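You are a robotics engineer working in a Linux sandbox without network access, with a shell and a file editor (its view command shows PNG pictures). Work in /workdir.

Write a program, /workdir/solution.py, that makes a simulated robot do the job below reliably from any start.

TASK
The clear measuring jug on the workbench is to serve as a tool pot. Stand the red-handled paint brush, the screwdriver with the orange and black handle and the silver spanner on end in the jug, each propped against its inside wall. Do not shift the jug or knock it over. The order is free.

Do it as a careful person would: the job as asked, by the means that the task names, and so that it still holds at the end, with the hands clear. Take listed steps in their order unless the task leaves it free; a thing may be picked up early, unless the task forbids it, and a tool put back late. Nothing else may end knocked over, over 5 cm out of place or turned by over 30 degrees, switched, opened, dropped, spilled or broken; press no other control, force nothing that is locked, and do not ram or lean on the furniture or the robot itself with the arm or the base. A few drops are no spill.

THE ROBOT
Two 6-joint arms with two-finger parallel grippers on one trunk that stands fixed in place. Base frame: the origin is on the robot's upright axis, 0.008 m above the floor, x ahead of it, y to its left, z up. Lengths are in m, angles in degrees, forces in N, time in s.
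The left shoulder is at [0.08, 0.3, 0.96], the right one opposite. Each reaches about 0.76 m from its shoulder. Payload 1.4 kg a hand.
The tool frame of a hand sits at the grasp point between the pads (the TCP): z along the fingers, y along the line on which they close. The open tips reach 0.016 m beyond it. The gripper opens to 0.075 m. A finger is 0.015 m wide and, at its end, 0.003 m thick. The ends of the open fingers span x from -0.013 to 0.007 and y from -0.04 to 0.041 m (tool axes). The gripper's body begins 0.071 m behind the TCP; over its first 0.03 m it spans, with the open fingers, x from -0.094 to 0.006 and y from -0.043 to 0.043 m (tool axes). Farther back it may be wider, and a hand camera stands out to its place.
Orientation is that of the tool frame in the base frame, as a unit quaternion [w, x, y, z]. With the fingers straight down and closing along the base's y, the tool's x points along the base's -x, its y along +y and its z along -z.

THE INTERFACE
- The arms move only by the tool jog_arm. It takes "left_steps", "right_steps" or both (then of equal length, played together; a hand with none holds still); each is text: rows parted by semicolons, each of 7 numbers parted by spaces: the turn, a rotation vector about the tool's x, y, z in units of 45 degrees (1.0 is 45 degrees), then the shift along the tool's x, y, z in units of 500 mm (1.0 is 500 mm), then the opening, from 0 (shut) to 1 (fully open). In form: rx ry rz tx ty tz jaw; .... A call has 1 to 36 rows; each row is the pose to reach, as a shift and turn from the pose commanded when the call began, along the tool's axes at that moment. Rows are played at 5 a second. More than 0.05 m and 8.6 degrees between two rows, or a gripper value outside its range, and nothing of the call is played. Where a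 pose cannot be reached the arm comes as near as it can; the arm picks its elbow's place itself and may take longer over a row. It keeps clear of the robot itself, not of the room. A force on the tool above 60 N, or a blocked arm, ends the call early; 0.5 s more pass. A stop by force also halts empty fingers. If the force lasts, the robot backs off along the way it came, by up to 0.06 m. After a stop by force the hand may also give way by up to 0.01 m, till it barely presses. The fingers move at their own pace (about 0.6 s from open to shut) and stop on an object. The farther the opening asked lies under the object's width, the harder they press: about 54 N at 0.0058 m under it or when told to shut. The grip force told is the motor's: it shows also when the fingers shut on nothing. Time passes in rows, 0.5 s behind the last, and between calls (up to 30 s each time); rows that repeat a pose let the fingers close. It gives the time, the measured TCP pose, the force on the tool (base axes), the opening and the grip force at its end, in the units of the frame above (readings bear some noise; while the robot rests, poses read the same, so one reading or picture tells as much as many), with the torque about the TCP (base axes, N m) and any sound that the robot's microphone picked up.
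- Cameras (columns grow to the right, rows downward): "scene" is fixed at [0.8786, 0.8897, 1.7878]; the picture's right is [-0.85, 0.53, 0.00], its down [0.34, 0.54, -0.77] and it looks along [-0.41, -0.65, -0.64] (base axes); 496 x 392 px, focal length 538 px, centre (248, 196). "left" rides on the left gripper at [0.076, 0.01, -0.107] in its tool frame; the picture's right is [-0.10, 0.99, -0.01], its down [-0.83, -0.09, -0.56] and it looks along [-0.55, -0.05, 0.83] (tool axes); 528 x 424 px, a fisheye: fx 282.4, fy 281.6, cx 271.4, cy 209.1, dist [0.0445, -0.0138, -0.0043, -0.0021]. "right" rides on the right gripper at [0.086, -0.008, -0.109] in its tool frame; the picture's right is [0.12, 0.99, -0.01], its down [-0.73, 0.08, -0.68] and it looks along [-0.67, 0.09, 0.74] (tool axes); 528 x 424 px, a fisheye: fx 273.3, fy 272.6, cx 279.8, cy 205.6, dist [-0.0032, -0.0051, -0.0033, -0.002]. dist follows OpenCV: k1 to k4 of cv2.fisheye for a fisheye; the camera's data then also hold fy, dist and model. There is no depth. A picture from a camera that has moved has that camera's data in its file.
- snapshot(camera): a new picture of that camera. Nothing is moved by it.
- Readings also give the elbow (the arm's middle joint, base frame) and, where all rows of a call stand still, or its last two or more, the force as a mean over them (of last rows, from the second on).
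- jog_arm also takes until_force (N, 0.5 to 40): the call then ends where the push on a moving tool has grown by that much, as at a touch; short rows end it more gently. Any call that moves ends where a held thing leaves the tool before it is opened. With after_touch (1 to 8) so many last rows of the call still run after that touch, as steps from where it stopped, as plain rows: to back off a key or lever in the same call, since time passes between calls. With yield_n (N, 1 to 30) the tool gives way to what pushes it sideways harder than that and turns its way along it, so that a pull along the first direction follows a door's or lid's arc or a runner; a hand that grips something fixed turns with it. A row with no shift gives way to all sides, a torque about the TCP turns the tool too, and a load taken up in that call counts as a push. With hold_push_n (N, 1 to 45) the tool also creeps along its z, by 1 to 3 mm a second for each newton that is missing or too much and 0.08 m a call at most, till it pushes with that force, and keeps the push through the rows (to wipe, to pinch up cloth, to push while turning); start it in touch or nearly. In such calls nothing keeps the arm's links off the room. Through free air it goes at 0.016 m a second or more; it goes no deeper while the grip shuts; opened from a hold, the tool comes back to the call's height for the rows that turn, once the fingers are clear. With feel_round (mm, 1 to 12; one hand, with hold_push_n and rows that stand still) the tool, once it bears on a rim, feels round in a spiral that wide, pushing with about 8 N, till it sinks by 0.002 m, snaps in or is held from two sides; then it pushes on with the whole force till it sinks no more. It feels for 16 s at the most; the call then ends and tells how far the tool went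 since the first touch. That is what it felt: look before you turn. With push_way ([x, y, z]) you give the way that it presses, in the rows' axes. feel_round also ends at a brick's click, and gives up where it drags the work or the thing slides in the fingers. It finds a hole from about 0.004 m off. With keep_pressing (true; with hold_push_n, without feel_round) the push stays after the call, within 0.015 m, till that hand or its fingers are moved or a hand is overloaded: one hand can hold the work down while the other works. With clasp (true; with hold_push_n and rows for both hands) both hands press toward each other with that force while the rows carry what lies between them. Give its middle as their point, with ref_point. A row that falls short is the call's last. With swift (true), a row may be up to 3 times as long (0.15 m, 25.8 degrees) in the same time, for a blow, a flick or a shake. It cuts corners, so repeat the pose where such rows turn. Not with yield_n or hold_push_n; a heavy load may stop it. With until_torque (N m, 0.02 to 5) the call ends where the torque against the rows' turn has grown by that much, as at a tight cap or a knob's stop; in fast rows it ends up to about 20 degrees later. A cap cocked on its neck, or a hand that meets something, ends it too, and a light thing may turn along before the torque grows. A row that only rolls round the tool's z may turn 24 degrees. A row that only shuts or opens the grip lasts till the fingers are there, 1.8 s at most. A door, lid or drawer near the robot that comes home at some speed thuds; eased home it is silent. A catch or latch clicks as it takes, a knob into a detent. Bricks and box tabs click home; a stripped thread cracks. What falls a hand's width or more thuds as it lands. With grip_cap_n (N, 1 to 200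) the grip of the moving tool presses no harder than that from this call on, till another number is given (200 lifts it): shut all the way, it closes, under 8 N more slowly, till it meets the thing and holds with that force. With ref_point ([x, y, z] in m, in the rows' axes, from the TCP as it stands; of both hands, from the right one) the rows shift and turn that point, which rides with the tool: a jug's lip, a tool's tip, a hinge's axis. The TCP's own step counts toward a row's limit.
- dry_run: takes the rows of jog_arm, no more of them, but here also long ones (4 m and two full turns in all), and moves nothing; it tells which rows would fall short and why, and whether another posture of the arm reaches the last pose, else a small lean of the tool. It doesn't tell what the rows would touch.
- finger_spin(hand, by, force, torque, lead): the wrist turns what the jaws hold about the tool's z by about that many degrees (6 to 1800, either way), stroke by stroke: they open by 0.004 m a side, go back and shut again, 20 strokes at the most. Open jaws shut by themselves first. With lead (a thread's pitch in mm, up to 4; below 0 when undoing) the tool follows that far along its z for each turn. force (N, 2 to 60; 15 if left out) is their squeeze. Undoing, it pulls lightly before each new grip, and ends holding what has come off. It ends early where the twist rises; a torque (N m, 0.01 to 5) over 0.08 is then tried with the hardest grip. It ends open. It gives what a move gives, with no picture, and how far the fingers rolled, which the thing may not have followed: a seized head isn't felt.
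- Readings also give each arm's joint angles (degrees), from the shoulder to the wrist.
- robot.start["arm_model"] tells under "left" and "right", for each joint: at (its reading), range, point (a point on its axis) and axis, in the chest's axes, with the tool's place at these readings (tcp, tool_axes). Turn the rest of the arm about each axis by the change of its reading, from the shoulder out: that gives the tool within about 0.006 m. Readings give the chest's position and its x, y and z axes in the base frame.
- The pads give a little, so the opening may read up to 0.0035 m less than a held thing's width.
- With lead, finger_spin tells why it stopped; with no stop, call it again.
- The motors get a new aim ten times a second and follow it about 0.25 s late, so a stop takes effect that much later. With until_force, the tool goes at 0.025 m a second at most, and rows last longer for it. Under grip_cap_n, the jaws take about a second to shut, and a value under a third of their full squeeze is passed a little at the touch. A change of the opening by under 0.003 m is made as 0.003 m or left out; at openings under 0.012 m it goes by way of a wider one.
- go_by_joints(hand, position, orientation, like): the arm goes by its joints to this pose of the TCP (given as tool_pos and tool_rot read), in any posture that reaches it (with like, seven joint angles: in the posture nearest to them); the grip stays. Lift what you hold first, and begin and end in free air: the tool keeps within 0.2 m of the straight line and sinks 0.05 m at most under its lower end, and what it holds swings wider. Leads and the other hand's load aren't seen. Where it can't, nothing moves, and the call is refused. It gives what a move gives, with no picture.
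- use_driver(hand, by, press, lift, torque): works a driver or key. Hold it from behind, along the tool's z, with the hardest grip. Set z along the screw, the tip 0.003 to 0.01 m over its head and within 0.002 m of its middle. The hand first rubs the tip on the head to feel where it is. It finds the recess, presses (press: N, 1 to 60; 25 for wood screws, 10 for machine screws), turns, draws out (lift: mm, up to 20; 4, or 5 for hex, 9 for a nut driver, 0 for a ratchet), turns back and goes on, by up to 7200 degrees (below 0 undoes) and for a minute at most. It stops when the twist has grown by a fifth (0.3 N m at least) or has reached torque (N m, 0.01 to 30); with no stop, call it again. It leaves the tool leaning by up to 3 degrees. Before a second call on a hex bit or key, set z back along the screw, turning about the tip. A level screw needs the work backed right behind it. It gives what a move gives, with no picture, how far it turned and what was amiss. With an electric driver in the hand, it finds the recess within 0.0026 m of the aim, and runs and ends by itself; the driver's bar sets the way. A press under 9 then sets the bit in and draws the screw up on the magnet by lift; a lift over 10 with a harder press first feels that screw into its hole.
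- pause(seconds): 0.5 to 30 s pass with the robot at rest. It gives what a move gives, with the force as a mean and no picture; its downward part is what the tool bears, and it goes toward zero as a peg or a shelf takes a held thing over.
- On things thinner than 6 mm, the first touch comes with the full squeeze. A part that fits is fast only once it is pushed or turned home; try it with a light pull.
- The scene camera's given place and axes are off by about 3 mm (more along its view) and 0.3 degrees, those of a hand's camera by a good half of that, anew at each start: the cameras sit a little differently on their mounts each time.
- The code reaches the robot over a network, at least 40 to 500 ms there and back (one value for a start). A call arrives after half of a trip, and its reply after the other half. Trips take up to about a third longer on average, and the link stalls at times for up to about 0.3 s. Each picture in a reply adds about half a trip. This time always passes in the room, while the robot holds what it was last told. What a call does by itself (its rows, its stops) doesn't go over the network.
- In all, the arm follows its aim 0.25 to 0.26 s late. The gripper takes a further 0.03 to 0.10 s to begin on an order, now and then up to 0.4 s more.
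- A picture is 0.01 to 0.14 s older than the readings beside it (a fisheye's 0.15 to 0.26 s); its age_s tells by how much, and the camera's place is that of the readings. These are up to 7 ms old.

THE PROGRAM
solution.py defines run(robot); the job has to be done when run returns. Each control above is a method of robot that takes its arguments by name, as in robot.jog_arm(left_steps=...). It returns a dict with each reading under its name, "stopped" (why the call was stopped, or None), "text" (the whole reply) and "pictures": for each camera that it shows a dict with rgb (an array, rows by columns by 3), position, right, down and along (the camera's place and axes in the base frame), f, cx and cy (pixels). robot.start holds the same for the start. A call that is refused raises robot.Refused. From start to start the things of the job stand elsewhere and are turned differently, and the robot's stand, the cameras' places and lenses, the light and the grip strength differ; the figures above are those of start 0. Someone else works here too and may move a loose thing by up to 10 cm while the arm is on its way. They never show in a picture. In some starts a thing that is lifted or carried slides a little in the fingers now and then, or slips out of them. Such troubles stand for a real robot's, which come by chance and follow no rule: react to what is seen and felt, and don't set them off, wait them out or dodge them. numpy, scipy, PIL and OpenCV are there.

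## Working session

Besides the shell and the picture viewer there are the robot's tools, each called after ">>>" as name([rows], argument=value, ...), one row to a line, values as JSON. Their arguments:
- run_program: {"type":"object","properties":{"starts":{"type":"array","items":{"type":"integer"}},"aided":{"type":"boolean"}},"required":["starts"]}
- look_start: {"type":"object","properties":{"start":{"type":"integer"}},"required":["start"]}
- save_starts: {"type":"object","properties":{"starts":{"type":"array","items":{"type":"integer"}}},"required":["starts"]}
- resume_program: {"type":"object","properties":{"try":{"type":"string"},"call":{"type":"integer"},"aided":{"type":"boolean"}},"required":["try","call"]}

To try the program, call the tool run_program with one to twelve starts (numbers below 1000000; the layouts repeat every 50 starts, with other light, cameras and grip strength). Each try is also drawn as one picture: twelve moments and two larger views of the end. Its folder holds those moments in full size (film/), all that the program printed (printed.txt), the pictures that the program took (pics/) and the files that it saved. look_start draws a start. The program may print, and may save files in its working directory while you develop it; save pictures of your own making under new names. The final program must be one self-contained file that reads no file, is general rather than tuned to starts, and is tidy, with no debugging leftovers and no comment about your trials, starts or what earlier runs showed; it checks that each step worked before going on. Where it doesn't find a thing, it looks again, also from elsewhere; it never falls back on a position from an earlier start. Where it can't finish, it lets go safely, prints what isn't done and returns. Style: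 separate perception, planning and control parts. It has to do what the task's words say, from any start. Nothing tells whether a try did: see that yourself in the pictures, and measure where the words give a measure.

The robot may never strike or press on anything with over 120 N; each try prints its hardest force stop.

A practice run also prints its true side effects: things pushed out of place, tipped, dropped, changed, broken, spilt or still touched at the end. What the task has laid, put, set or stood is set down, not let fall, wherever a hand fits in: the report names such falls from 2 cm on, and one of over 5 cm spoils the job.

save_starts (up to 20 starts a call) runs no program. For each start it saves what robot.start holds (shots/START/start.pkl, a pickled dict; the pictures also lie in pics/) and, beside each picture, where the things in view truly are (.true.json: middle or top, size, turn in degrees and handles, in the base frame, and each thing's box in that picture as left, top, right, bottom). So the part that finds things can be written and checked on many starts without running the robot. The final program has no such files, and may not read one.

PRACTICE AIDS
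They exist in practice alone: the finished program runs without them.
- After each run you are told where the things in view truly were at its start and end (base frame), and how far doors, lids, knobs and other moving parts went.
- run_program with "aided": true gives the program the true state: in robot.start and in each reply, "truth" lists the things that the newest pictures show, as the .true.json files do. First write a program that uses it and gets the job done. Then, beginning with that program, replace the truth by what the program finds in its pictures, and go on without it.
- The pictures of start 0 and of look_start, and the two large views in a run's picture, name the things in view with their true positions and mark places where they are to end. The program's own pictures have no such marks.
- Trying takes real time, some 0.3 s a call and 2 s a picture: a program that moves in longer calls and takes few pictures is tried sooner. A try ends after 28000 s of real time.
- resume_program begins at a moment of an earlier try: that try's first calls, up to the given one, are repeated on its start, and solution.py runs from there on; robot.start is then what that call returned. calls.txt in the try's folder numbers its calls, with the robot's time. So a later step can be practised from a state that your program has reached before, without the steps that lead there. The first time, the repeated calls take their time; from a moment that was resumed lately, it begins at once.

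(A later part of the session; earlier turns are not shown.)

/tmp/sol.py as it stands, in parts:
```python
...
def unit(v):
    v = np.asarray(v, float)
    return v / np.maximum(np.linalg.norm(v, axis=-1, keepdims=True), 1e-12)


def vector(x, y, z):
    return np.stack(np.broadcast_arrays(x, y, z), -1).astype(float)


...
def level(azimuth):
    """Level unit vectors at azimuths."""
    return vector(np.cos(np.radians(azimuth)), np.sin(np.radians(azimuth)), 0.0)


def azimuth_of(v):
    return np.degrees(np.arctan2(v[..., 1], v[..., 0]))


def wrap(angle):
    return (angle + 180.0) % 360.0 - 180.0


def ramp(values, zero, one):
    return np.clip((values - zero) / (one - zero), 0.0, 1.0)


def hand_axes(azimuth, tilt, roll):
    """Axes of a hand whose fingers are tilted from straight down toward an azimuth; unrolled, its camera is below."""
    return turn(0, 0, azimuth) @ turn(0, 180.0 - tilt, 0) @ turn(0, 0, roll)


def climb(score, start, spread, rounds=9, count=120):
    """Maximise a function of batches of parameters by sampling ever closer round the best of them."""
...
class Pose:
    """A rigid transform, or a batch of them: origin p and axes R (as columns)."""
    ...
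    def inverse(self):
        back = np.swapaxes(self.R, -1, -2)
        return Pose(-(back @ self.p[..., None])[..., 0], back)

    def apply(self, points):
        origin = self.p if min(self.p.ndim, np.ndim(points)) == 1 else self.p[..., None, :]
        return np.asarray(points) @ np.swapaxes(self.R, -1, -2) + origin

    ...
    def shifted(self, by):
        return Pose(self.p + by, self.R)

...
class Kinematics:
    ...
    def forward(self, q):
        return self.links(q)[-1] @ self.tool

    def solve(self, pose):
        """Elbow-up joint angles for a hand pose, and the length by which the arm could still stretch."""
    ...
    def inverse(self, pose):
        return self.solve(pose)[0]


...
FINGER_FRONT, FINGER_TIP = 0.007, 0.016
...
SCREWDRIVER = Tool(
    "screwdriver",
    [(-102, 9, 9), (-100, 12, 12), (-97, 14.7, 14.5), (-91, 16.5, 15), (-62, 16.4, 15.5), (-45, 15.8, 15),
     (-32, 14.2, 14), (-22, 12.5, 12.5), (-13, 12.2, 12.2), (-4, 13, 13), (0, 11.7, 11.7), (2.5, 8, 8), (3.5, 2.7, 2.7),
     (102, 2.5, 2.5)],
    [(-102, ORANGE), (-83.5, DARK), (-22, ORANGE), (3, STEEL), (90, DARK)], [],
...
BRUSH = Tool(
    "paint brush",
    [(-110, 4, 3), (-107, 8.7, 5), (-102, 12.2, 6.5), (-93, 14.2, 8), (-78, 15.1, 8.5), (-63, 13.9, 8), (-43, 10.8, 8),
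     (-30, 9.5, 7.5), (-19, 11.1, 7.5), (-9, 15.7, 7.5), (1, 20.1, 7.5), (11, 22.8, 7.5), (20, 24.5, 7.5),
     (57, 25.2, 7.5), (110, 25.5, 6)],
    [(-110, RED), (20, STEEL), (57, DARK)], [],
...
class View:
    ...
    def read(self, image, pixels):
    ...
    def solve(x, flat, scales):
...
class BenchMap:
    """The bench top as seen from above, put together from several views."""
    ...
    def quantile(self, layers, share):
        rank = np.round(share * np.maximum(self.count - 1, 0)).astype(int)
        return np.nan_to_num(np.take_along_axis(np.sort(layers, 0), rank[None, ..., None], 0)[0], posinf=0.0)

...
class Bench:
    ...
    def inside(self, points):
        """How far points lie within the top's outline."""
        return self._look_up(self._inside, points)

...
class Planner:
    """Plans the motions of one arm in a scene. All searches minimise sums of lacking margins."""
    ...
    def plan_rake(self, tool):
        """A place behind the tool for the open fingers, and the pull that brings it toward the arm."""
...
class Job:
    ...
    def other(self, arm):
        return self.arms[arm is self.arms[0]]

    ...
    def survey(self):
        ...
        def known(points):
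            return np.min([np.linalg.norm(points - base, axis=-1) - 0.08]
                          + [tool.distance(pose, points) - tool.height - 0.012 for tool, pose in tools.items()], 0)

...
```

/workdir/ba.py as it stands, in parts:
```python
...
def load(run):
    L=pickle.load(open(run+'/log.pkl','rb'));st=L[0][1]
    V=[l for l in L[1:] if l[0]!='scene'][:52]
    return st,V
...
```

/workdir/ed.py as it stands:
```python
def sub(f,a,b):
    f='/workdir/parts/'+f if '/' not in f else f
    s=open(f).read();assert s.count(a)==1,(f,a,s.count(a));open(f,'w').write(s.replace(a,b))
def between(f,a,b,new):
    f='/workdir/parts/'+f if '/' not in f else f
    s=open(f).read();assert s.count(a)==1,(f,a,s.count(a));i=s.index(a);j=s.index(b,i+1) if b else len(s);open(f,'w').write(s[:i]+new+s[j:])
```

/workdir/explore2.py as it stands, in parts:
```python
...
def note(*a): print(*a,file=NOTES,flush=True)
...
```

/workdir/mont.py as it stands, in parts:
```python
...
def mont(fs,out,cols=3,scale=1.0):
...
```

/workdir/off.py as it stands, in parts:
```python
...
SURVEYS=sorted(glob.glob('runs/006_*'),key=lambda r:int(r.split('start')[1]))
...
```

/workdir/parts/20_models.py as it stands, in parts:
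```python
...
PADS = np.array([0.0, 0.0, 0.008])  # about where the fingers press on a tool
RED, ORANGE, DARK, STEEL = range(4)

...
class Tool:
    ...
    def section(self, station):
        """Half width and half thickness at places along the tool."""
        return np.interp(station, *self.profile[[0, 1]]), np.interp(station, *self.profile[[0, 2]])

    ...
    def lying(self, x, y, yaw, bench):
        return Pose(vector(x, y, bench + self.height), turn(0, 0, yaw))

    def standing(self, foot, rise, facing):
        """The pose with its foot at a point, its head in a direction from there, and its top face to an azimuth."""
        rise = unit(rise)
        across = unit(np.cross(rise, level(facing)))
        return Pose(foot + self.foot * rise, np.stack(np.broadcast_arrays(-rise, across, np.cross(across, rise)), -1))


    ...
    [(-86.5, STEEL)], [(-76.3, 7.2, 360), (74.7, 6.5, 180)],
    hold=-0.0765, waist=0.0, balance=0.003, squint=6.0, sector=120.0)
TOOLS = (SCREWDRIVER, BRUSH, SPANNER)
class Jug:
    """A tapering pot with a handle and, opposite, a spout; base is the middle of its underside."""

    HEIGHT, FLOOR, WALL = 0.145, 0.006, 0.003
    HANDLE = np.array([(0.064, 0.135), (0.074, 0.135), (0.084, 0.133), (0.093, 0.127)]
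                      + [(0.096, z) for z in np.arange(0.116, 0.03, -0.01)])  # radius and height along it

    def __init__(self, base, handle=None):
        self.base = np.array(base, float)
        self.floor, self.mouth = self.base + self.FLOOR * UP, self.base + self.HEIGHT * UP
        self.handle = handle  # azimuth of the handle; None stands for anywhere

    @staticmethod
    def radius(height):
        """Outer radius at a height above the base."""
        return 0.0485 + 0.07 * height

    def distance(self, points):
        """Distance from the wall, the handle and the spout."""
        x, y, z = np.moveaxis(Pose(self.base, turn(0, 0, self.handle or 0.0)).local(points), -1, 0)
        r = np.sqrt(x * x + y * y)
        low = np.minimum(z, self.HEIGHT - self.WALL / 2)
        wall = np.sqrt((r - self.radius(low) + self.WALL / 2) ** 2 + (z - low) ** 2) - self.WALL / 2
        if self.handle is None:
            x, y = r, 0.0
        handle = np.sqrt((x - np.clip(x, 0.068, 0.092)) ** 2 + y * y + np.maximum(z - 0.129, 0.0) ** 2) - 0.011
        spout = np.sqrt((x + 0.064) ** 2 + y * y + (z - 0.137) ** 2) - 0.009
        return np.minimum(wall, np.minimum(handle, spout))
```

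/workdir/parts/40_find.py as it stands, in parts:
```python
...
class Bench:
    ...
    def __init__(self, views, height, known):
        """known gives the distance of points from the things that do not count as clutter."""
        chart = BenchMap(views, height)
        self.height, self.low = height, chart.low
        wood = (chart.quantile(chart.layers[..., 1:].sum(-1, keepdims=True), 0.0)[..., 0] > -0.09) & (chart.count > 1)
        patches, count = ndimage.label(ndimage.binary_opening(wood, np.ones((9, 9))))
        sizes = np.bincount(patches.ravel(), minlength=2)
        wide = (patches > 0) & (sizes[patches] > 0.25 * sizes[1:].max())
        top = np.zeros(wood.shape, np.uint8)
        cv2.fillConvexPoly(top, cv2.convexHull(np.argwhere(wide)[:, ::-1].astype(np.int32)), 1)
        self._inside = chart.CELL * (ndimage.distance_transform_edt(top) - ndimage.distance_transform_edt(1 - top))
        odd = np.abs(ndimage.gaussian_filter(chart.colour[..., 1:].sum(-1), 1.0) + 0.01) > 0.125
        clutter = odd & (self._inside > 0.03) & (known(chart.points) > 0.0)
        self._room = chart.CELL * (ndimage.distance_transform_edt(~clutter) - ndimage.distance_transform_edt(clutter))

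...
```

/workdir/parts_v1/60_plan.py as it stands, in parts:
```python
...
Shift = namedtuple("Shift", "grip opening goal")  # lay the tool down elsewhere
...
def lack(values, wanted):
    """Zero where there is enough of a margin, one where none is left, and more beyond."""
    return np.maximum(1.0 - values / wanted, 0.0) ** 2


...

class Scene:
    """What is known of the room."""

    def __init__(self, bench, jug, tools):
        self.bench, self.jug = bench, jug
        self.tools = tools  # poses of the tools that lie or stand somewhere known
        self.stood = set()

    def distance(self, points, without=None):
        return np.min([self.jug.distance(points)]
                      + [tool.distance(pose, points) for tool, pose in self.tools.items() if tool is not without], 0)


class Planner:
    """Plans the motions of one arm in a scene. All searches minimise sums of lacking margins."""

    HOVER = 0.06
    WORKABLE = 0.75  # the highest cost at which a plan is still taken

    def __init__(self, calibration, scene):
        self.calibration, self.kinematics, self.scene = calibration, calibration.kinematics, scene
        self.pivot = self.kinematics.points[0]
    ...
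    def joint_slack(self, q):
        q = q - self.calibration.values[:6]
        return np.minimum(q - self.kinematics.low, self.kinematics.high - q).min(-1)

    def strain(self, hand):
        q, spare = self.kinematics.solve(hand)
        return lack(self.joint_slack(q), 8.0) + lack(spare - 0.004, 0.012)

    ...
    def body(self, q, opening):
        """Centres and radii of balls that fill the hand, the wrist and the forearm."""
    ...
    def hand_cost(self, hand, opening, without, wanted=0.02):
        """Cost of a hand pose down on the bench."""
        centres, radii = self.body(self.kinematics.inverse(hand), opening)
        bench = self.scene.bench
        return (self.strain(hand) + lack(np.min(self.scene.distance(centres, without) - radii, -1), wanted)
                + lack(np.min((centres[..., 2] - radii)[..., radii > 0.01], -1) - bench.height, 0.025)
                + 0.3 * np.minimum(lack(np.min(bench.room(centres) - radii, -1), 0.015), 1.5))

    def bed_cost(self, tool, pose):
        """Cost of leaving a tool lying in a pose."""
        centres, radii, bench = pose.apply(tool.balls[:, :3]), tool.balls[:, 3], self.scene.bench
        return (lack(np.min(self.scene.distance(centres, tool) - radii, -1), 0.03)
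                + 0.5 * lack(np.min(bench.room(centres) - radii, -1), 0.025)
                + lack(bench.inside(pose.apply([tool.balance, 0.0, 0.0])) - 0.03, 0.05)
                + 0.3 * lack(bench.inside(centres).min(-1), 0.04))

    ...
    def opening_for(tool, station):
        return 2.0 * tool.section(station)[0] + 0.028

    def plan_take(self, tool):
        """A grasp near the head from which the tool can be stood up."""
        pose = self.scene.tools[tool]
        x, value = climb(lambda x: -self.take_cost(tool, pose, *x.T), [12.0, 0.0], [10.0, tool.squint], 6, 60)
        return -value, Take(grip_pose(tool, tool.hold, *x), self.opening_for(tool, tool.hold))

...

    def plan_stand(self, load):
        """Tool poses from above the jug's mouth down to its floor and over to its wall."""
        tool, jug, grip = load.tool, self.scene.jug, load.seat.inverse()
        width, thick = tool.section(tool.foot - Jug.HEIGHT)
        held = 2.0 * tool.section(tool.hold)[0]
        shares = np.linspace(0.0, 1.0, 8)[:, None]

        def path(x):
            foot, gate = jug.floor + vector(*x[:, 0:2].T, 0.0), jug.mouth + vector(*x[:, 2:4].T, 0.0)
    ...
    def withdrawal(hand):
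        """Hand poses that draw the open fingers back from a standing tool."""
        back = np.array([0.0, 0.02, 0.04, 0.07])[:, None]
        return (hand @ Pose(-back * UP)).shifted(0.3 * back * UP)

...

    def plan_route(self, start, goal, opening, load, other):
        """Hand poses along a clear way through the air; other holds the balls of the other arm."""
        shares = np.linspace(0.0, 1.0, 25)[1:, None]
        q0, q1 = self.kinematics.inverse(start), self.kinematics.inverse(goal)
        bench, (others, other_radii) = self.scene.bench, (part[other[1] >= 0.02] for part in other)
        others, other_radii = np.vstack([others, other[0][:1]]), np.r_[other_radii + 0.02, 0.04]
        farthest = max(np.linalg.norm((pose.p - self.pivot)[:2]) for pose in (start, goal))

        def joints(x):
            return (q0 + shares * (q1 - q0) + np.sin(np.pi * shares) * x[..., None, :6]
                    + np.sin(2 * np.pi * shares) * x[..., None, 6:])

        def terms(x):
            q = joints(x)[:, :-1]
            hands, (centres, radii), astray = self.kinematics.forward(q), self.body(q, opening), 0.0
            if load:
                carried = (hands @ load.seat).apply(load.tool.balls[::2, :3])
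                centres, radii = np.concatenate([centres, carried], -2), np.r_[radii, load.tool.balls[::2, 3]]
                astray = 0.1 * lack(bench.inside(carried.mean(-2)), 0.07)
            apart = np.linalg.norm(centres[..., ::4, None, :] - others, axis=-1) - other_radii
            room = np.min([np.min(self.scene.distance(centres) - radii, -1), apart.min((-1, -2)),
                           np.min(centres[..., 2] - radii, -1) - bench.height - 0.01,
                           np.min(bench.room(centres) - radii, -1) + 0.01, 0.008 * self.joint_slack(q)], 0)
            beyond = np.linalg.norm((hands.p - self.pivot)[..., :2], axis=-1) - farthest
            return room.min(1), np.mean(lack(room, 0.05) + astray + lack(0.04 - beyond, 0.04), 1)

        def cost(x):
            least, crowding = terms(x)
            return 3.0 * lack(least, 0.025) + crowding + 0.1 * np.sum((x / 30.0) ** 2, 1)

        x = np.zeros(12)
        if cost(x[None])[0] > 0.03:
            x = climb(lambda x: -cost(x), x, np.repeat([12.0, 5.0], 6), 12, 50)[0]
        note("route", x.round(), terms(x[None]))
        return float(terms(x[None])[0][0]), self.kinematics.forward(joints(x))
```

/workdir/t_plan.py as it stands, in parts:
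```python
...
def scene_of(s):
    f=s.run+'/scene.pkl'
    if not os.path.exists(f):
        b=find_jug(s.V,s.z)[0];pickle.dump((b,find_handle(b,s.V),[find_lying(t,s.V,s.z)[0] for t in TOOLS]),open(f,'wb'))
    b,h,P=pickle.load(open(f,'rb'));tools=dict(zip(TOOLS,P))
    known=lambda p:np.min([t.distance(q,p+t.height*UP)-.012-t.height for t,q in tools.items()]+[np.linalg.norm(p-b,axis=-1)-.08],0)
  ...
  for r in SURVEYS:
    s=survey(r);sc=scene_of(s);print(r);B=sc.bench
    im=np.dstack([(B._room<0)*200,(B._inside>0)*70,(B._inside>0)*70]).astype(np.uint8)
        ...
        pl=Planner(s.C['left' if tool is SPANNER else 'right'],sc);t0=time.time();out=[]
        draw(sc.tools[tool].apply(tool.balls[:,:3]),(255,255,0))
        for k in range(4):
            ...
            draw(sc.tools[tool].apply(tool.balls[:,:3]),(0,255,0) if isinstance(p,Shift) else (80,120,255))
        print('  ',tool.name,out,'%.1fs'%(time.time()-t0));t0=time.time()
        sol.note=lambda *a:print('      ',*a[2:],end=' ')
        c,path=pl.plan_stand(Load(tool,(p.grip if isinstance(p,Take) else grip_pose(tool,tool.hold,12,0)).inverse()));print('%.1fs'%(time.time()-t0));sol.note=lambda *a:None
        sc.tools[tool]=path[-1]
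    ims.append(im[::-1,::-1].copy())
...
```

```bash
cd /workdir && cp -r parts parts_v2 && cat off.py && python - <<'EOF'
from ed import *
between('60_plan.py','class Scene:','class Planner:','''class Scene:
    """What is known of the room."""

    def __init__(self, bench, jug, lying):
        self.bench, self.jug = bench, jug
        self.lying, self.standing = lying, {}  # poses of the tools on the bench and of those in the jug

    def tool_distance(self, points, without=None):
        nearest = np.ones(points.shape[:-1])
        for tool, pose in {**self.lying, **self.standing}.items():
            if tool is not without:
                nearest = np.minimum(nearest, tool.distance(pose, points))
        return nearest

    def distance(self, points, without=None):
        return np.minimum(self.jug.distance(points), self.tool_distance(points, without))


''')
s=open('parts/60_plan.py').read().replace('self.scene.tools[tool]','self.scene.lying[tool]');open('parts/60_plan.py','w').write(s)
between('60_plan.py','    def plan_stand(self, load):','    @staticmethod\n    def withdrawal','''    def plan_rest(self, load):
        """A free place on the bench to lay a tool down as it is held."""
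        tool, grip, opening = load.tool, load.seat.inverse(), self.opening_for(load.tool, load.tool.hold)

        def cost(x):
            goal = tool.lying(*x.T, self.scene.bench.height)
            return self.hand_cost(goal @ grip, opening, None) + self.bed_cost(tool, goal)

        starts = [[*(self.pivot + 0.45 * level(0.0))[:2], yaw] for yaw in range(0, 360, 30)]
        x = climb(lambda x: -cost(x), starts, [0.05, 0.06, 20.0])[0]
        return Shift(grip, opening, tool.lying(*x, self.scene.bench.height))

    def plan_stand(self, load):
        """Tool poses from above the jug's mouth down to its floor and over to its wall."""
        tool, jug, grip = load.tool, self.scene.jug, load.seat.inverse()
        width, thick = tool.section(tool.foot - Jug.HEIGHT)
        held = 2.0 * tool.section(tool.hold)[0]
        shares = np.linspace(0.0, 1.0, 9)[:, None]

        def path(x):
            foot, gate = jug.floor + vector(*x[:, 0:2].T, 0.0), jug.mouth + vector(*x[:, 2:4].T, 0.0)
            slant, sector, facing = unit(vector(*x[:, 4:6].T, 1.0)), x[:, 6:7], x[:, 7:8]
            rise = unit((1.0 - shares) * slant[:, None] + shares * unit(gate - foot)[:, None])
            depth = shares * np.linalg.norm(gate - foot, axis=1)[:, None, None] - (1.0 - shares) * 0.045
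            bulk = thick + (width - thick) * np.abs(np.sin(np.radians(facing - sector)))
            rest = jug.mouth + (Jug.radius(Jug.HEIGHT) - Jug.WALL - 0.007 - bulk) * level(sector[:, 0])
            return tool.standing(np.hstack([gate[:, None] - depth * rise, foot[:, None]]),
                                 np.hstack([rise, (rest - foot)[:, None]]), facing)

        def gaps(centres, radii):
            return np.min([jug.distance(centres) - radii, self.scene.tool_distance(centres) - radii], -1)

        def terms(x):
            """What must be met, and what is wished for."""
            poses = path(x)
            hands = poses @ grip
            wall, neighbours = gaps(poses.apply(tool.balls[:, :3]), tool.balls[:, 3])
            hand_wall, hand_neighbours = np.min(
                [gaps(*self.body(self.kinematics.inverse(hand), opening)).min(-1)
                 for hand, opening in ((hands[:, 5:], held), (self.withdrawal(hands[:, -1:]), held + 0.02))], 0)
            rise = -poses.R[:, -1, :, 0]
            lean, skew = (np.degrees(np.arcsin(np.sum(rise * level(x[:, 6] + a), 1))) for a in (0.0, 90.0))
            needs = [self.strain(hands).max(1), lack(wall[:, :4].min(1), 0.022), lack(wall[:, :-1].min(1), 0.014),
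                     lack(wall[:, -1], 0.006), lack(hand_wall, 0.016), 0.5 * lack(hand_neighbours, 0.016)]
            wishes = [0.3 * lack(neighbours[:, :5].min(1), 0.02), 0.3 * lack(neighbours[:, :-1].min(1), 0.012),
                      0.3 * lack(neighbours[:, -1], 0.006), 0.6 * lack(lean - 4.0, 10.0), 0.1 * (skew / 5.0) ** 2,
                      0.1 * (wrap(x[:, 6] - tool.sector) / 30.0) ** 2, 0.3 * np.sum(x[:, 4:6] ** 2, 1),
                      0.1 * tool.flat * (np.sin(np.radians(x[:, 7] - x[:, 6])) / 0.4) ** 2]
            return needs, wishes

        home = azimuth_of(self.pivot - jug.base)
        starts = [[*0.015 * level(sector)[:2], *0.015 * level(sector)[:2], *0.2 * level(home)[:2], sector, home]
                  for sector in tool.sector + np.arange(-90.0, 91.0, 45.0)]
        spread = [0.01, 0.01, 0.01, 0.01, 0.15, 0.15, 20.0, 15.0]
        x = climb(lambda x: -sum(map(sum, terms(x))), starts, spread, 14, 100)[0]
        note("stand", tool.name, x.round(3), *(np.ravel(t).round(2) for t in terms(x[None])))
        return float(np.max(terms(x[None])[0])), path(x[None])[0]

''')
between('60_plan.py','    def plan_route(self',None,'''    def plan_route(self, start, goal, opening, load, other):
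        """The least room along a way through the air, and its hand poses; other holds the balls of the other arm."""
        shares = np.linspace(0.0, 1.0, 25)[:, None]
        q0, q1 = self.kinematics.inverse(start), self.kinematics.inverse(goal)
        bench, (others, other_radii) = self.scene.bench, (part[other[1] >= 0.02] for part in other)
        others, other_radii = np.vstack([others, other[0][:1]]), np.r_[other_radii + 0.02, 0.04]
        farthest = max(np.linalg.norm((pose.p - self.pivot)[:2]) for pose in (start, goal))

        def joints(x):
            return (q0 + shares * (q1 - q0) + np.sin(np.pi * shares) * x[..., None, :6]
                    + np.sin(2 * np.pi * shares) * x[..., None, 6:])

        def terms(x):
            q = joints(x)[:, :-1]
            hands, (centres, radii), astray = self.kinematics.forward(q), self.body(q, opening), 0.0
            if load:
                carried = (hands @ load.seat).apply(load.tool.balls[::-2, :3])
                centres, radii = np.concatenate([centres, carried], -2), np.r_[radii, load.tool.balls[::-2, 3]]
                astray = 0.1 * lack(bench.inside(carried.mean(-2)), 0.07)
            apart = np.linalg.norm(centres[..., ::4, None, :] - others, axis=-1) - other_radii
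            fixed = np.min([self.scene.distance(centres), centres[..., 2] - bench.height - 0.01,
                            bench.room(centres) + 0.01, np.max(centres[..., ::2] - ARM_PLATE, -1)], 0)
            room = np.min([np.min(fixed - radii, -1), apart.min((-1, -2)), 0.008 * self.joint_slack(q)], 0)
            leaving = ramp(np.linalg.norm(hands.p - start.p, axis=-1), 0.06, 0.01)
            room += leaving * np.maximum(0.012 - room[:, :1], 0.0)
            beyond = np.linalg.norm((hands.p - self.pivot)[..., :2], axis=-1) - farthest
            return room[:, 1:].min(1), np.mean(lack(room, 0.05) + astray + lack(0.04 - beyond, 0.04), 1)

        def cost(x):
            least, crowding = terms(x)
            return 3.0 * lack(least, 0.025) + crowding + 0.1 * np.sum((x / 30.0) ** 2, 1)

        x = np.zeros(12)
        if cost(x[None])[0] > 0.03:
            x = climb(lambda x: -cost(x), x, np.repeat([12.0, 5.0], 6), 12, 50)[0]
        note("route", x.round(), terms(x[None]))
        return float(terms(x[None])[0][0]), self.kinematics.forward(joints(x)[1:])
''')
sub('20_models.py','RED, ORANGE, DARK, STEEL = range(4)','ARM_PLATE = np.array([0.20, 0.92])  # the plate that bears the arms lies behind this x and below this z\nRED, ORANGE, DARK, STEEL = range(4)')
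sub('20_models.py','hold=-0.0765','hold=-0.073')
s=open('t_plan.py').read().replace('sc.tools[tool]=path[-1]','sc.standing[tool]=path[-1]').replace('sc.tools','sc.lying').replace("        c,path=pl.plan_stand","        del sc.lying[tool];c,path=pl.plan_stand");open('t_plan.py','w').write(s)
EOF
./build.sh && time python t_plan.py 2>&1 | cut -c1-230
```

```text
# offline helpers: load recorded surveys (runs/006_start*) as calibrated views
import glob,pickle,os,sys,time,types
_m=types.ModuleType('sol');sys.modules['sol']=_m
_src=''.join(open(f).read() for f in sorted(glob.glob('/workdir/parts/*.py')));open('/tmp/sol.py','w').write(_src)
exec(compile(_src,'/tmp/sol.py','exec'),_m.__dict__)
_m.note=lambda *a:None;_m.keep=lambda *a:None
globals().update({k:v for k,v in _m.__dict__.items() if not k.startswith('__')});sol=_m
from mont import mont
HANDS=('left','right')
np.set_printoptions(precision=3,suppress=True,linewidth=170)
SURVEYS=sorted(glob.glob('runs/006_*'),key=lambda r:int(r.split('start')[1]))
def cals(st):
    chest=Pose(st['chest position'],np.transpose(st['chest axes']));C={}
    for h in HANDS:
        k=Kinematics(st['arm_model'][h],chest);q=st[h+'_tool_rot']
        C[h]=Calibration(k,Pose(st[h+'_tool_pos'],Rotation.from_quat([*q[1:],q[0]]).as_matrix()).inverse()@camera_pose(st['pictures'][h]))
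    return C
def survey(run,redo=False,n=14):
    L=pickle.load(open(run+'/log.pkl','rb'));st=L[0][2];C=cals(st);V=[];last=st;T={};S=None
    for i,(name,kw,o) in enumerate(L):
        for t in o.get('truth',[]): T.setdefault(t['name'],t)
        if name=='snapshot':
            c=kw['camera']
            if c=='scene': S=View(o['pictures'][c])
            else: V.append(View(o['pictures'][c],C[c],last[c+'_grip_width']));V[-1].side=c;V[-1].call=i
        elif 'time' in o: last=o
    if not T:
        from dump import truth
        s=int(run.split('start')[1])%50
        if s<40: T=truth(s)
    f=run+'/cal.pkl'
    if redo or not os.path.exists(f):
        z=calibrate(V[:n],list(C.values()));pickle.dump((z,[c.values for c in C.values()]),open(f,'wb'))
    z,vals=pickle.load(open(f,'rb'))
    for c,v in zip(C.values(),vals): c.values=v
    for v in V: v.relocate()
    if redo or not os.path.exists(run+'/wood.pkl'): pickle.dump({h:wood_colour([v for v in V[:n] if v.side==h],z) for h in HANDS},open(run+'/wood.pkl','wb'))
    W=pickle.load(open(run+'/wood.pkl','rb'))
    for v in V: v.colour-=W[v.side]
    return types.SimpleNamespace(V=V,C=C,z=z,T=T,S=S,L=L,run=run,W=W)
NAME={'paint brush':'paint brush','screwdriver':'cross screwdriver','spanner':'spanner'}
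1537 solution.py
runs/006_start3
   screwdriver ['Take 9.72', 'Shift 0.00', 'Take 0.00'] 0.2s
       [   0.002    0.004   -0.001    0.001   -0.099   -0.099  -23.458 -147.019] [0. 0. 0. 0. 0. 0.] [0.   0.   0.   0.   0.01 0.06 0.01 0.  ] 0.2s
   paint brush ['Take 18.10', 'Shift 7.27', 'Rake 2.31', 'FAIL'] 0.4s
       [  -0.009   -0.01    -0.017   -0.014   -0.093   -0.053 -133.379 -140.121] [0.   0.01 0.   0.   0.   0.  ] [0.03 0.01 0.   0.05 0.   0.02 0.   0.01] 0.2s
   spanner ['Take 5.13', 'Shift 0.01', 'Take 0.00'] 0.2s
       [ -0.003   0.023  -0.008   0.017  -0.288  -0.004 104.43  107.016] [0.   0.   0.   0.   0.14 0.  ] [0.   0.04 0.   0.12 0.01 0.03 0.02 0.  ] 0.2s
runs/006_start4
   screwdriver ['Take 0.00'] 0.0s
       [  -0.003    0.       0.003    0.006    0.       0.002    0.126 -150.865] [0. 0. 0. 0. 0. 0.] [0. 0. 0. 0. 0. 0. 0. 0.] 0.2s
   paint brush ['Take 0.00'] 0.0s
       [  -0.009   -0.014   -0.014   -0.016   -0.045    0.012 -127.478 -129.257] [0.   0.01 0.   0.   0.   0.  ] [0.01 0.05 0.   0.1  0.   0.01 0.   0.  ] 0.2s
   spanner ['Take 0.00'] 0.0s
       [ -0.005   0.019  -0.009   0.024  -0.023   0.019 111.209 113.397] [0.   0.   0.   0.   0.16 0.  ] [0.   0.   0.   0.06 0.   0.01 0.   0.  ] 0.2s
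runs/006_start7
   screwdriver ['Take 0.00'] 0.0s
       [  -0.003   -0.       0.008    0.013    0.001   -0.001    0.051 -142.208] [0. 0. 0. 0. 0. 0.] [0. 0. 0. 0. 0. 0. 0. 0.] 0.2s
   paint brush ['Take 0.15'] 0.0s
       [  -0.01    -0.013   -0.013   -0.015    0.005   -0.004 -127.768 -130.862] [0.   0.01 0.   0.   0.   0.  ] [0.01 0.06 0.   0.09 0.   0.01 0.   0.  ] 0.2s
   spanner ['Take 0.00'] 0.0s
       [ -0.006   0.02   -0.012   0.021  -0.095  -0.036 108.745 108.806] [0.   0.   0.   0.   0.15 0.  ] [0.   0.01 0.   0.09 0.   0.01 0.   0.  ] 0.2s
runs/006_start9
   screwdriver ['Take 0.01'] 0.0s
       [  -0.005   -0.       0.002    0.014   -0.001    0.       0.122 -146.122] [0. 0. 0. 0. 0. 0.] [0. 0. 0. 0. 0. 0. 0. 0.] 0.2s
   paint brush ['Take 0.00'] 0.0s
       [  -0.009   -0.014   -0.014   -0.016   -0.038    0.09  -128.35  -128.806] [0.   0.01 0.   0.   0.   0.  ] [0.01 0.07 0.   0.1  0.   0.01 0.   0.  ] 0.2s
   spanner ['Take 17.25', 'Shift 0.00', 'Take 0.00'] 0.2s
       [ -0.007   0.019  -0.014   0.023   0.023   0.082 111.467 113.244] [0.   0.   0.   0.   0.15 0.  ] [0.   0.01 0.   0.08 0.   0.01 0.   0.  ] 0.2s
runs/006_start13
   screwdriver ['Take 0.00'] 0.0s
       [  -0.003   -0.       0.008    0.013    0.001   -0.001    0.051 -142.083] [0. 0. 0. 0. 0. 0.] [0. 0. 0. 0. 0. 0. 0. 0.] 0.2s
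   paint brush ['Take 0.39'] 0.0s
       [  -0.009   -0.013   -0.014   -0.016   -0.012   -0.028 -127.699 -130.476] [0.   0.01 0.   0.   0.   0.  ] [0.01 0.06 0.   0.09 0.   0.01 0.   0.  ] 0.2s
   spanner ['Take 0.00'] 0.0s
       [ -0.006   0.02   -0.012   0.025  -0.092  -0.039 109.98  109.83 ] [0.   0.   0.   0.   0.16 0.  ] [0.   0.01 0.   0.08 0.   0.01 0.   0.  ] 0.2s
runs/006_start18
   screwdriver ['Take 0.00'] 0.0s
       [  -0.003   -0.       0.006    0.01    -0.      -0.004    0.026 -144.69 ] [0. 0. 0. 0. 0. 0.] [0. 0. 0. 0. 0. 0. 0. 0.] 0.2s
   paint brush ['Take 0.00'] 0.0s
       [  -0.009   -0.014   -0.013   -0.016    0.008    0.048 -126.215 -128.334] [0.   0.01 0.   0.   0.   0.  ] [0.01 0.06 0.   0.09 0.   0.   0.   0.  ] 0.2s
   spanner ['Take 10.36', 'Shift 0.00', 'Take 0.00'] 0.2s
       [ -0.006   0.02   -0.012   0.02    0.013  -0.002 109.596 109.695] [0.   0.   0.   0.   0.16 0.  ] [0.   0.   0.   0.08 0.   0.01 0.   0.  ] 0.2s
runs/006_start21
   screwdriver ['Take 0.00'] 0.0s
       [  -0.001    0.002    0.003    0.003   -0.097   -0.094   -9.947 -153.636] [0. 0. 0. 0. 0. 0.] [0.   0.   0.   0.   0.   0.01 0.01 0.  ] 0.2s
   paint brush ['Take 16.25', 'Shift 4.63', 'Rake 1.09', 'FAIL'] 0.4s
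       [  -0.01    -0.012   -0.015   -0.016   -0.004   -0.09  -130.899 -134.353] [0.   0.01 0.   0.   0.   0.  ] [0.02 0.03 0.   0.07 0.   0.01 0.   0.  ] 0.2s
   spanner ['Take 8.16', 'Shift 3.72', 'Rake 0.12', 'Take 0.01'] 0.5s
       [ -0.004   0.021  -0.014   0.022  -0.188   0.067 107.393 111.541] [0.   0.   0.   0.   0.15 0.  ] [0.   0.02 0.   0.09 0.   0.02 0.01 0.  ] 0.2s
runs/006_start23
   screwdriver ['Take 8.63', 'Shift 0.00', 'Take 0.00'] 0.2s
       [  -0.002    0.       0.004    0.001   -0.004   -0.002   -0.002 -157.711] [0. 0. 0. 0. 0. 0.] [0. 0. 0. 0. 0. 0. 0. 0.] 0.2s
   paint brush ['Take 1.36', 'Shift 0.00', 'Take 0.00'] 0.4s
       [  -0.01    -0.013   -0.014   -0.014   -0.073    0.051 -129.    -131.755] [0. 0. 0. 0. 0. 0.] [0.01 0.05 0.   0.1  0.   0.01 0.   0.  ] 0.2s
   spanner ['Take 8.18', 'Shift 0.00', 'Take 0.00'] 0.2s
       [ -0.006   0.02   -0.009   0.027  -0.041   0.061 111.309 112.949] [0.   0.   0.   0.   0.16 0.  ] [0.   0.01 0.   0.08 0.   0.01 0.   0.  ] 0.2s
runs/006_start26
   screwdriver ['Take 0.00'] 0.0s
       [  -0.005    0.       0.003   -0.008   -0.011   -0.011    0.097 -132.483] [0. 0. 0. 0. 0. 0.] [0. 0. 0. 0. 0. 0. 0. 0.] 0.2s
   paint brush ['Take 0.06'] 0.0s
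       [  -0.008   -0.014   -0.013   -0.018   -0.051   -0.063 -126.018 -126.974] [0.   0.01 0.   0.   0.   0.  ] [0.02 0.07 0.   0.09 0.   0.   0.   0.  ] 0.2s
   spanner ['Take 0.00'] 0.0s
       [ -0.005   0.018  -0.013   0.025  -0.11    0.02  112.792 115.301] [0.   0.   0.   0.   0.17 0.  ] [0.   0.01 0.   0.05 0.   0.01 0.   0.  ] 0.2s
runs/006_start27
   screwdriver ['Take 0.97', 'Shift 0.00', 'Take 0.00'] 0.2s
       [  -0.003    0.      -0.011   -0.003   -0.042   -0.001    0.372 -153.262] [0. 0. 0. 0. 0. 0.] [0. 0. 0. 0. 0. 0. 0. 0.] 0.2s
   paint brush ['Take 0.67'] 0.0s
       [  -0.009   -0.014   -0.014   -0.017   -0.086    0.001 -125.223 -127.372] [0.   0.01 0.   0.   0.   0.  ] [0.01 0.05 0.   0.09 0.   0.   0.   0.  ] 0.2s
   spanner ['Take 17.10', 'Shift 0.41', 'Take 0.00'] 0.4s
       [ -0.007   0.019  -0.013   0.024  -0.082   0.09  112.36  112.346] [0.   0.   0.   0.   0.16 0.  ] [0.   0.01 0.   0.08 0.   0.01 0.   0.  ] 0.2s
runs/006_start32
   screwdriver ['Take 0.00'] 0.0s
       [  -0.002   -0.      -0.009    0.007    0.001   -0.001    0.19  -136.791] [0. 0. 0. 0. 0. 0.] [0. 0. 0. 0. 0. 0. 0. 0.] 0.2s
   paint brush ['Take 0.30'] 0.0s
       [  -0.01    -0.012   -0.014   -0.016   -0.018   -0.035 -129.11  -131.728] [0.   0.01 0.   0.   0.   0.  ] [0.01 0.05 0.   0.09 0.   0.01 0.   0.  ] 0.2s
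   spanner ['Take 0.16'] 0.0s
       [ -0.006   0.02   -0.007   0.027  -0.038   0.096 107.691 108.837] [0.   0.   0.   0.   0.19 0.  ] [0.   0.   0.   0.09 0.   0.02 0.   0.  ] 0.2s
runs/006_start36
   screwdriver ['Take 0.00'] 0.0s
       [  -0.006   -0.      -0.       0.003   -0.001   -0.       0.013 -189.69 ] [0. 0. 0. 0. 0. 0.] [0. 0. 0. 0. 0. 0. 0. 0.] 0.2s
   paint brush ['Take 6.02', 'Shift 0.02', 'Take 0.00'] 0.4s
       [  -0.008   -0.014   -0.014   -0.017   -0.025   -0.002 -125.841 -128.235] [0.   0.01 0.01 0.   0.   0.  ] [0.01 0.07 0.   0.09 0.   0.   0.   0.  ] 0.2s
   spanner ['Take 0.00'] 0.0s
       [ -0.008   0.02   -0.015   0.019  -0.098   0.014 112.08  112.683] [0.   0.   0.   0.   0.15 0.  ] [0.   0.01 0.   0.09 0.   0.01 0.   0.  ] 0.2s
real	0m17.592s
user	0m17.651s
sys	0m0.263s
```

View /workdir/pics/c.png

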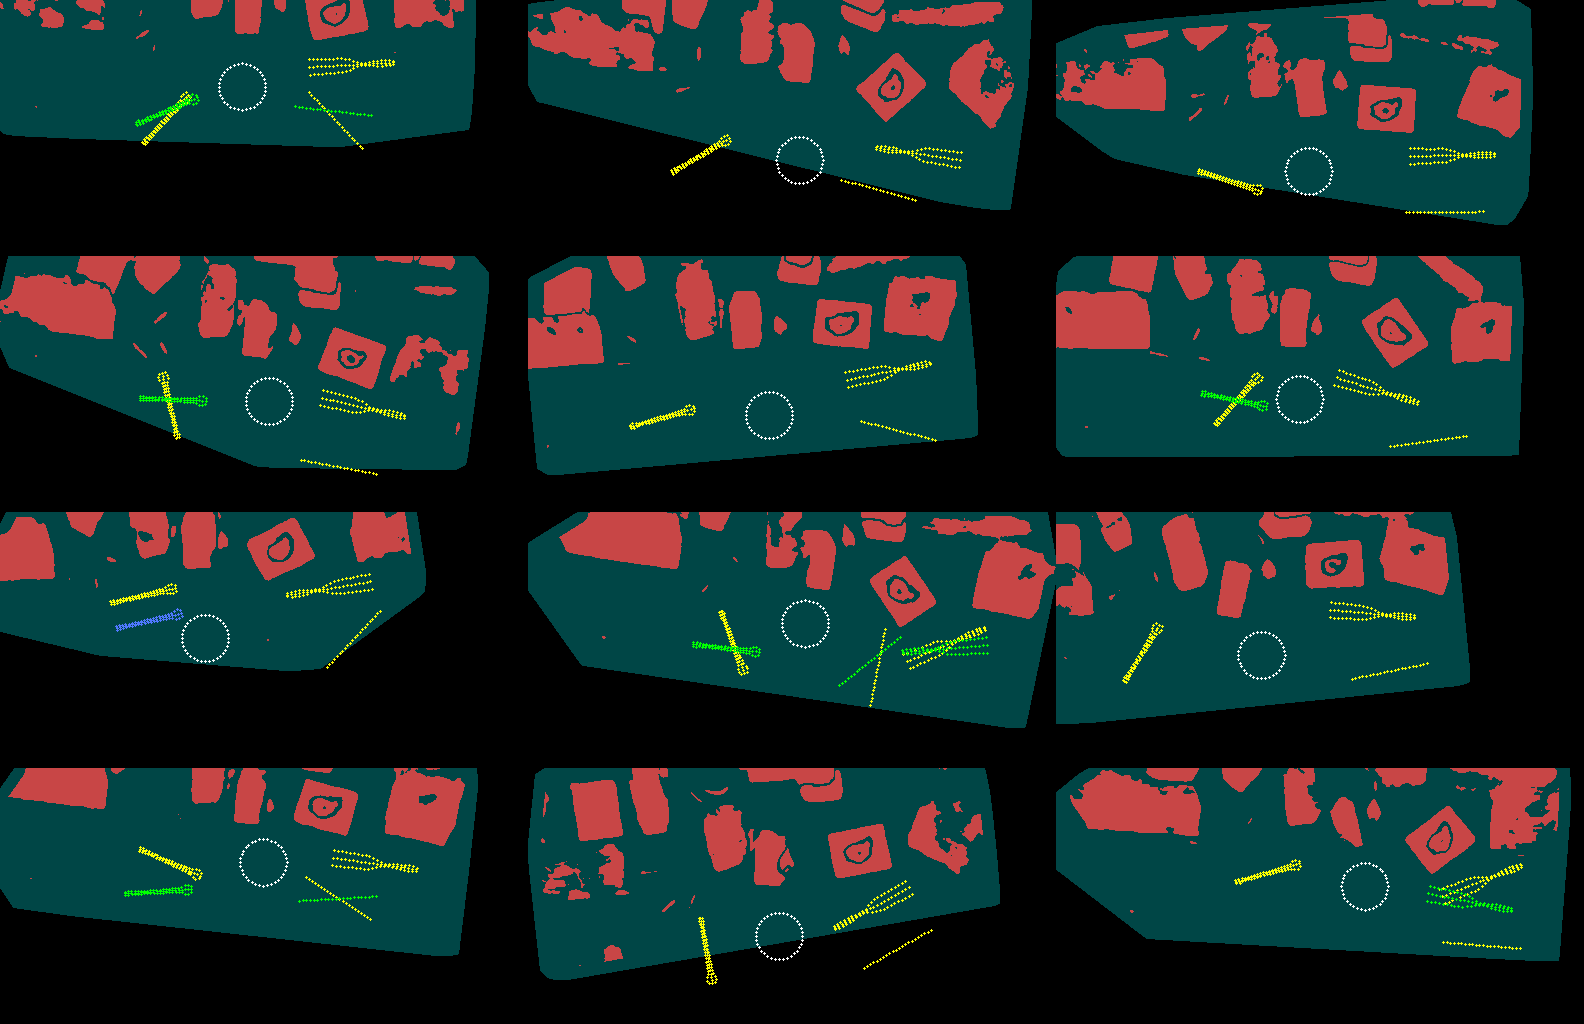

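>>> look_start(start=3)

```text
time: 0.0
left_tool_pos: [0.3957, 0.2981, 0.8852]
left_tool_rot: [-0.001, 0.006, 1.0, -0.001]
left_ft_force: [-0.9, -0.1, -1.3]
left_moment: [0.03, -0.04, -0.01]
left_grip_width: 0.075
left_grip_force: 0.0
left_joint angles: [0.3, 26.6, 0.0, 93.4, 60.1, 89.9, -0.4]
left_elbow: [0.198, 0.2992, 1.1959]
right_tool_pos: [0.395, -0.3032, 0.8842]
right_tool_rot: [-0.004, 0.0, 1.0, -0.004]
right_ft_force: [-0.6, -0.4, -0.3]
right_moment: [0.0, 0.0, 0.02]
right_grip_width: 0.075
right_grip_force: 0.1
right_joint angles: [-0.3, 26.8, 0.0, 93.5, 60.2, 90.5, -0.2]
right_elbow: [0.199, -0.3011, 1.1961]
chest position: [0.0, 0.0001, 0.9601]
chest axes: [[1.0, 0.0, 0.0], [0.0, 1.0, 0.0], [0.0, 0.0, 1.0]]
pictures: runs/010_start3/pics/000_scene.png, runs/010_start3/pics/000_right.png, runs/010_start3/pics/000_left.png
```

View /workdir/runs/010_start3/pics/000_scene.png

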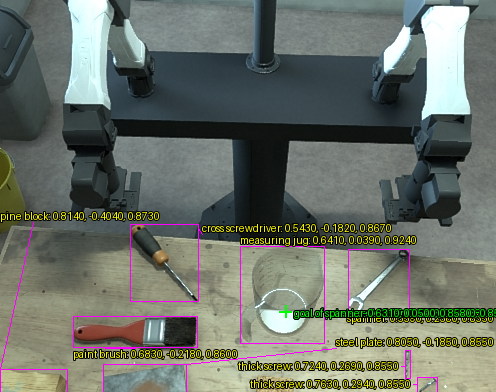

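```bash
cd /workdir && cat > t_map.py <<'EOF'
from t_plan import *
ims=[]
for r in [x for x in SURVEYS if x.split('start')[1] in ('3','4','21','32')]:
    s=survey(r);ch=BenchMap(s.V,s.z)
    c=ch.colour;im=np.clip(128+np.dstack([c[...,0]*100+c[...,1]*150,c[...,0]*100,c[...,0]*100-c[...,2]*150]),0,255).astype(np.uint8)
    w=ch.layers[...,1:].sum(-1,keepdims=True)
    a=ch.quantile(w,0.0)[...,0];b=ch.quantile(w,0.5)[...,0]
    im2=np.dstack([(a>-.09)*(ch.count>1)*200,(b>-.09)*(ch.count>0)*200,np.minimum(ch.count*40,255)]).astype(np.uint8)
    ims+=[im[::-1,::-1].copy(),im2[::-1,::-1].copy()]
mont(ims,'pics/c.png',4,.75)
EOF
python t_map.py
```

```text
(no output)
```

View /workdir/pics/c.png

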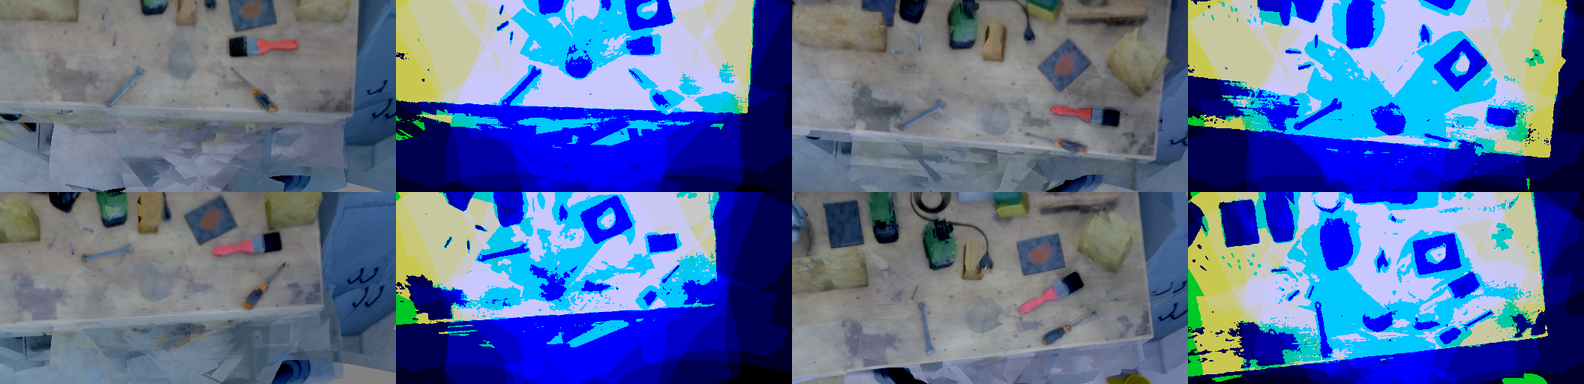

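```bash
cd /workdir && python - <<'EOF'
from ed import *
sub('40_find.py','''        wood = (chart.quantile(chart.layers[..., 1:].sum(-1, keepdims=True), 0.0)[..., 0] > -0.09) & (chart.count > 1)
        patches, count = ndimage.label(ndimage.binary_opening(wood, np.ones((9, 9))))
        sizes = np.bincount(patches.ravel(), minlength=2)
        wide = (patches > 0) & (sizes[patches] > 0.25 * sizes[1:].max())
''','''        wood = (chart.quantile(chart.layers[..., 1:].sum(-1, keepdims=True), 0.3)[..., 0] > -0.09) & (chart.count > 2)
        patches = ndimage.label(ndimage.binary_opening(wood, np.ones((9, 9))))[0]
        sizes = np.bincount(patches.ravel(), minlength=2)
        wide = (patches > 0) & (sizes[patches] > 0.25 * sizes[1:].max()) | (known(chart.points) < -0.014)
''')
s=open('t_plan.py').read()
s=s.replace("        sol.note=lambda *a:print('      ',*a[2:],end=' ')\n","").replace(";print('%.1fs'%(time.time()-t0));sol.note=lambda *a:None","").replace("print('  ',tool.name,out,'%.1fs'%(time.time()-t0))","len(out)>1 and print(r,tool.name,out,'%.1fs'%(time.time()-t0))").replace("print(r);","").replace("3,1)","4,.7)")
open('t_plan.py','w').write(s)
EOF
python t_plan.py
cat > t_rake.py <<'EOF'
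from t_plan import *
for r in ('runs/006_start3','runs/006_start21'):
    s=survey(r);sc=scene_of(s);del sc.lying[SCREWDRIVER];tool=BRUSH;pl=Planner(s.C['right'],sc);pose=sc.lying[tool]
    c,p=pl.plan_rake(tool);h=pose@p.grip;q,sp=pl.kinematics.solve(h)
    print(r,pose.p,pl.pivot,c,'grip',p.grip.p,'tilt',np.degrees(np.arccos(-h.R[2,2])),p.pull,'q',q,sp,pl.kinematics.low,pl.kinematics.high)
    for sh in (0,.4,.7,1):
        hand=h.shifted(sh*p.pull);ce,ra=pl.body(pl.kinematics.inverse(hand),p.opening);B=sc.bench
        print(sh,pl.strain(hand),np.min(sc.distance(ce,tool if sh else None)-ra),np.min((ce[:,2]-ra)[ra>.01])-B.height,np.min(ce[:,2]-ra)-B.height,np.min(B.room(ce)-ra),pl.bed_cost(tool,pose.shifted(sh*p.pull)))
    for tilt in range(0,70,5):
        for rr in np.arange(.4,.8,.002):
            h=Pose([*(pl.pivot[:2]+[rr,0]),s.z+FINGER_FRONT*np.sin(np.radians(tilt))],hand_axes(0,tilt,0))@Pose([0,0,-FINGER_TIP])
            if pl.kinematics.solve(h)[1]<.008: print(tilt,round(rr,3),pl.kinematics.inverse(h).round(),end=' | ');break
    print()
EOF
python t_rake.py
```

```text
runs/006_start3 screwdriver ['Take 9.72', 'Shift 0.00', 'Take 0.00'] 0.2s
runs/006_start3 paint brush ['Take 18.10', 'Shift 7.21', 'Rake 2.13', 'FAIL'] 0.5s
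runs/006_start3 spanner ['Take 5.13', 'Shift 0.00', 'Take 0.00'] 0.2s
runs/006_start9 spanner ['Take 17.25', 'Shift 0.00', 'Take 0.00'] 0.2s
runs/006_start18 spanner ['Take 10.36', 'Shift 0.00', 'Take 0.00'] 0.2s
runs/006_start21 paint brush ['Take 16.25', 'Shift 4.48', 'Rake 0.92', 'FAIL'] 0.5s
runs/006_start21 spanner ['Take 8.16', 'Shift 3.73', 'Rake 0.12', 'Take 0.01'] 0.5s
runs/006_start23 screwdriver ['Take 8.63', 'Shift 0.00', 'Take 0.00'] 0.2s
runs/006_start23 paint brush ['Take 1.36', 'Shift 0.00', 'Take 0.00'] 0.4s
runs/006_start23 spanner ['Take 8.18', 'Shift 0.00', 'Take 0.00'] 0.2s
runs/006_start27 screwdriver ['Take 0.97', 'Shift 0.00', 'Take 0.00'] 0.2s
runs/006_start27 spanner ['Take 17.10', 'Shift 0.42', 'Take 0.00'] 0.4s
runs/006_start36 paint brush ['Take 6.02', 'Shift 0.02', 'Take 0.00'] 0.4s
runs/006_start3 [ 0.696 -0.219  0.856] [ 0.06  -0.3    0.919] 2.1283387285642177 grip [ 0.001 -0.036  0.007] tilt 50.69283451513693 [-0.161 -0.009  0.   ] q [ 7.776 69.503 35.019 24.882 93.672  3.012] 0.008848908111817266 [-148.  -88.    2.  -88.    2. -118.] [173. 118. 175.  88. 178. 118.]
0 0.3551257999530063 0.003876871390570678 0.0038186910792010753 0.0012206577555594622 0.02162214450449026 0.06133847007950035
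0.4 0.0 0.13928351347783646 0.003818710009304782 0.0012206608010725262 0.08159462157844316 0.0
0.7 0.0 0.15776090901006734 0.003818727575816694 0.0012206636496234768 0.11300107758120181 0.0
1 0.0 0.17082716102257567 0.0038187492052014216 0.0012206672581008826 0.15362455107677084 0.02250000000000004
0 0.464 [ 0. 64. 33. 83. 90.  0.] | 5 0.486 [ 0. 64. 33. 78. 90.  0.] | 10 0.508 [ 0. 64. 33. 73. 90.  0.] | 15 0.532 [ 0. 65. 31. 69. 90.  0.] | 20 0.554 [ 0. 64. 33. 63. 90.  0.] | 25 0.578 [ 0. 65. 32. 58. 90.  0.] | 30 0.602 [ 0. 66. 32. 52. 90.  0.] | 35 0.624 [ 0. 66. 33. 46. 90.  0.] | 40 0.646 [ 0. 67. 34. 39. 90.  0.] | 45 0.668 [ 0. 69. 33. 33. 90.  0.] | 50 0.69 [ 0. 71. 31. 27. 90.  0.] | 55 0.708 [ 0. 72. 33. 20. 90.  0.] | 60 0.726 [ 0. 74. 32. 13. 90.  0.] | 65 0.742 [ 0. 77. 32.  7. 90.  0.] | 
runs/006_start21 [ 0.667 -0.166  0.86 ] [ 0.06  -0.3    0.919] 0.915693977091182 grip [0.012 0.038 0.008] tilt 46.76885339494886 [-0.126 -0.02   0.   ] q [11.565 66.478 37.629 29.141 91.731  1.633] 0.011164357772339706 [-148.  -88.    2.  -88.    2. -118.] [173. 118. 175.  88. 178. 118.]
0 0.16238497051341258 0.005571102650424687 0.01125512739713852 0.0012392306233891537 0.024950849718747375 0.0
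0.4 0.0 0.21358194701174157 0.011255085043773372 0.0012391907938255065 0.061080028089881486 0.0
0.7 0.0 0.20317679987225978 0.011255047485293046 0.0012391557614418458 0.09605806378079475 0.0
1 0.0 0.1989484404014931 0.011255003398181751 0.0012391149758778086 0.12796085499018 0.04846891930604444
0 0.464 [-0. 64. 32. 84. 90.  0.] | 5 0.484 [-0. 63. 34. 78. 90.  0.] | 10 0.508 [-0. 64. 32. 75. 90.  0.] | 15 0.53 [-0. 63. 33. 69. 90.  0.] | 20 0.554 [-0. 64. 32. 64. 90.  0.] | 25 0.576 [-0. 64. 34. 58. 90.  0.] | 30 0.6 [-0. 65. 33. 52. 90.  0.] | 35 0.624 [-0. 66. 32. 47. 90.  0.] | 40 0.646 [-0. 67. 33. 40. 90.  0.] | 45 0.668 [-0. 69. 32. 34. 90.  0.] | 50 0.688 [-0. 70. 33. 27. 90.  0.] | 55 0.708 [-0. 72. 32. 21. 90.  0.] | 60 0.726 [-0. 74. 32. 14. 90.  0.] | 65 0.74 [-0. 75. 34.  6. 90.  0.] | 
```

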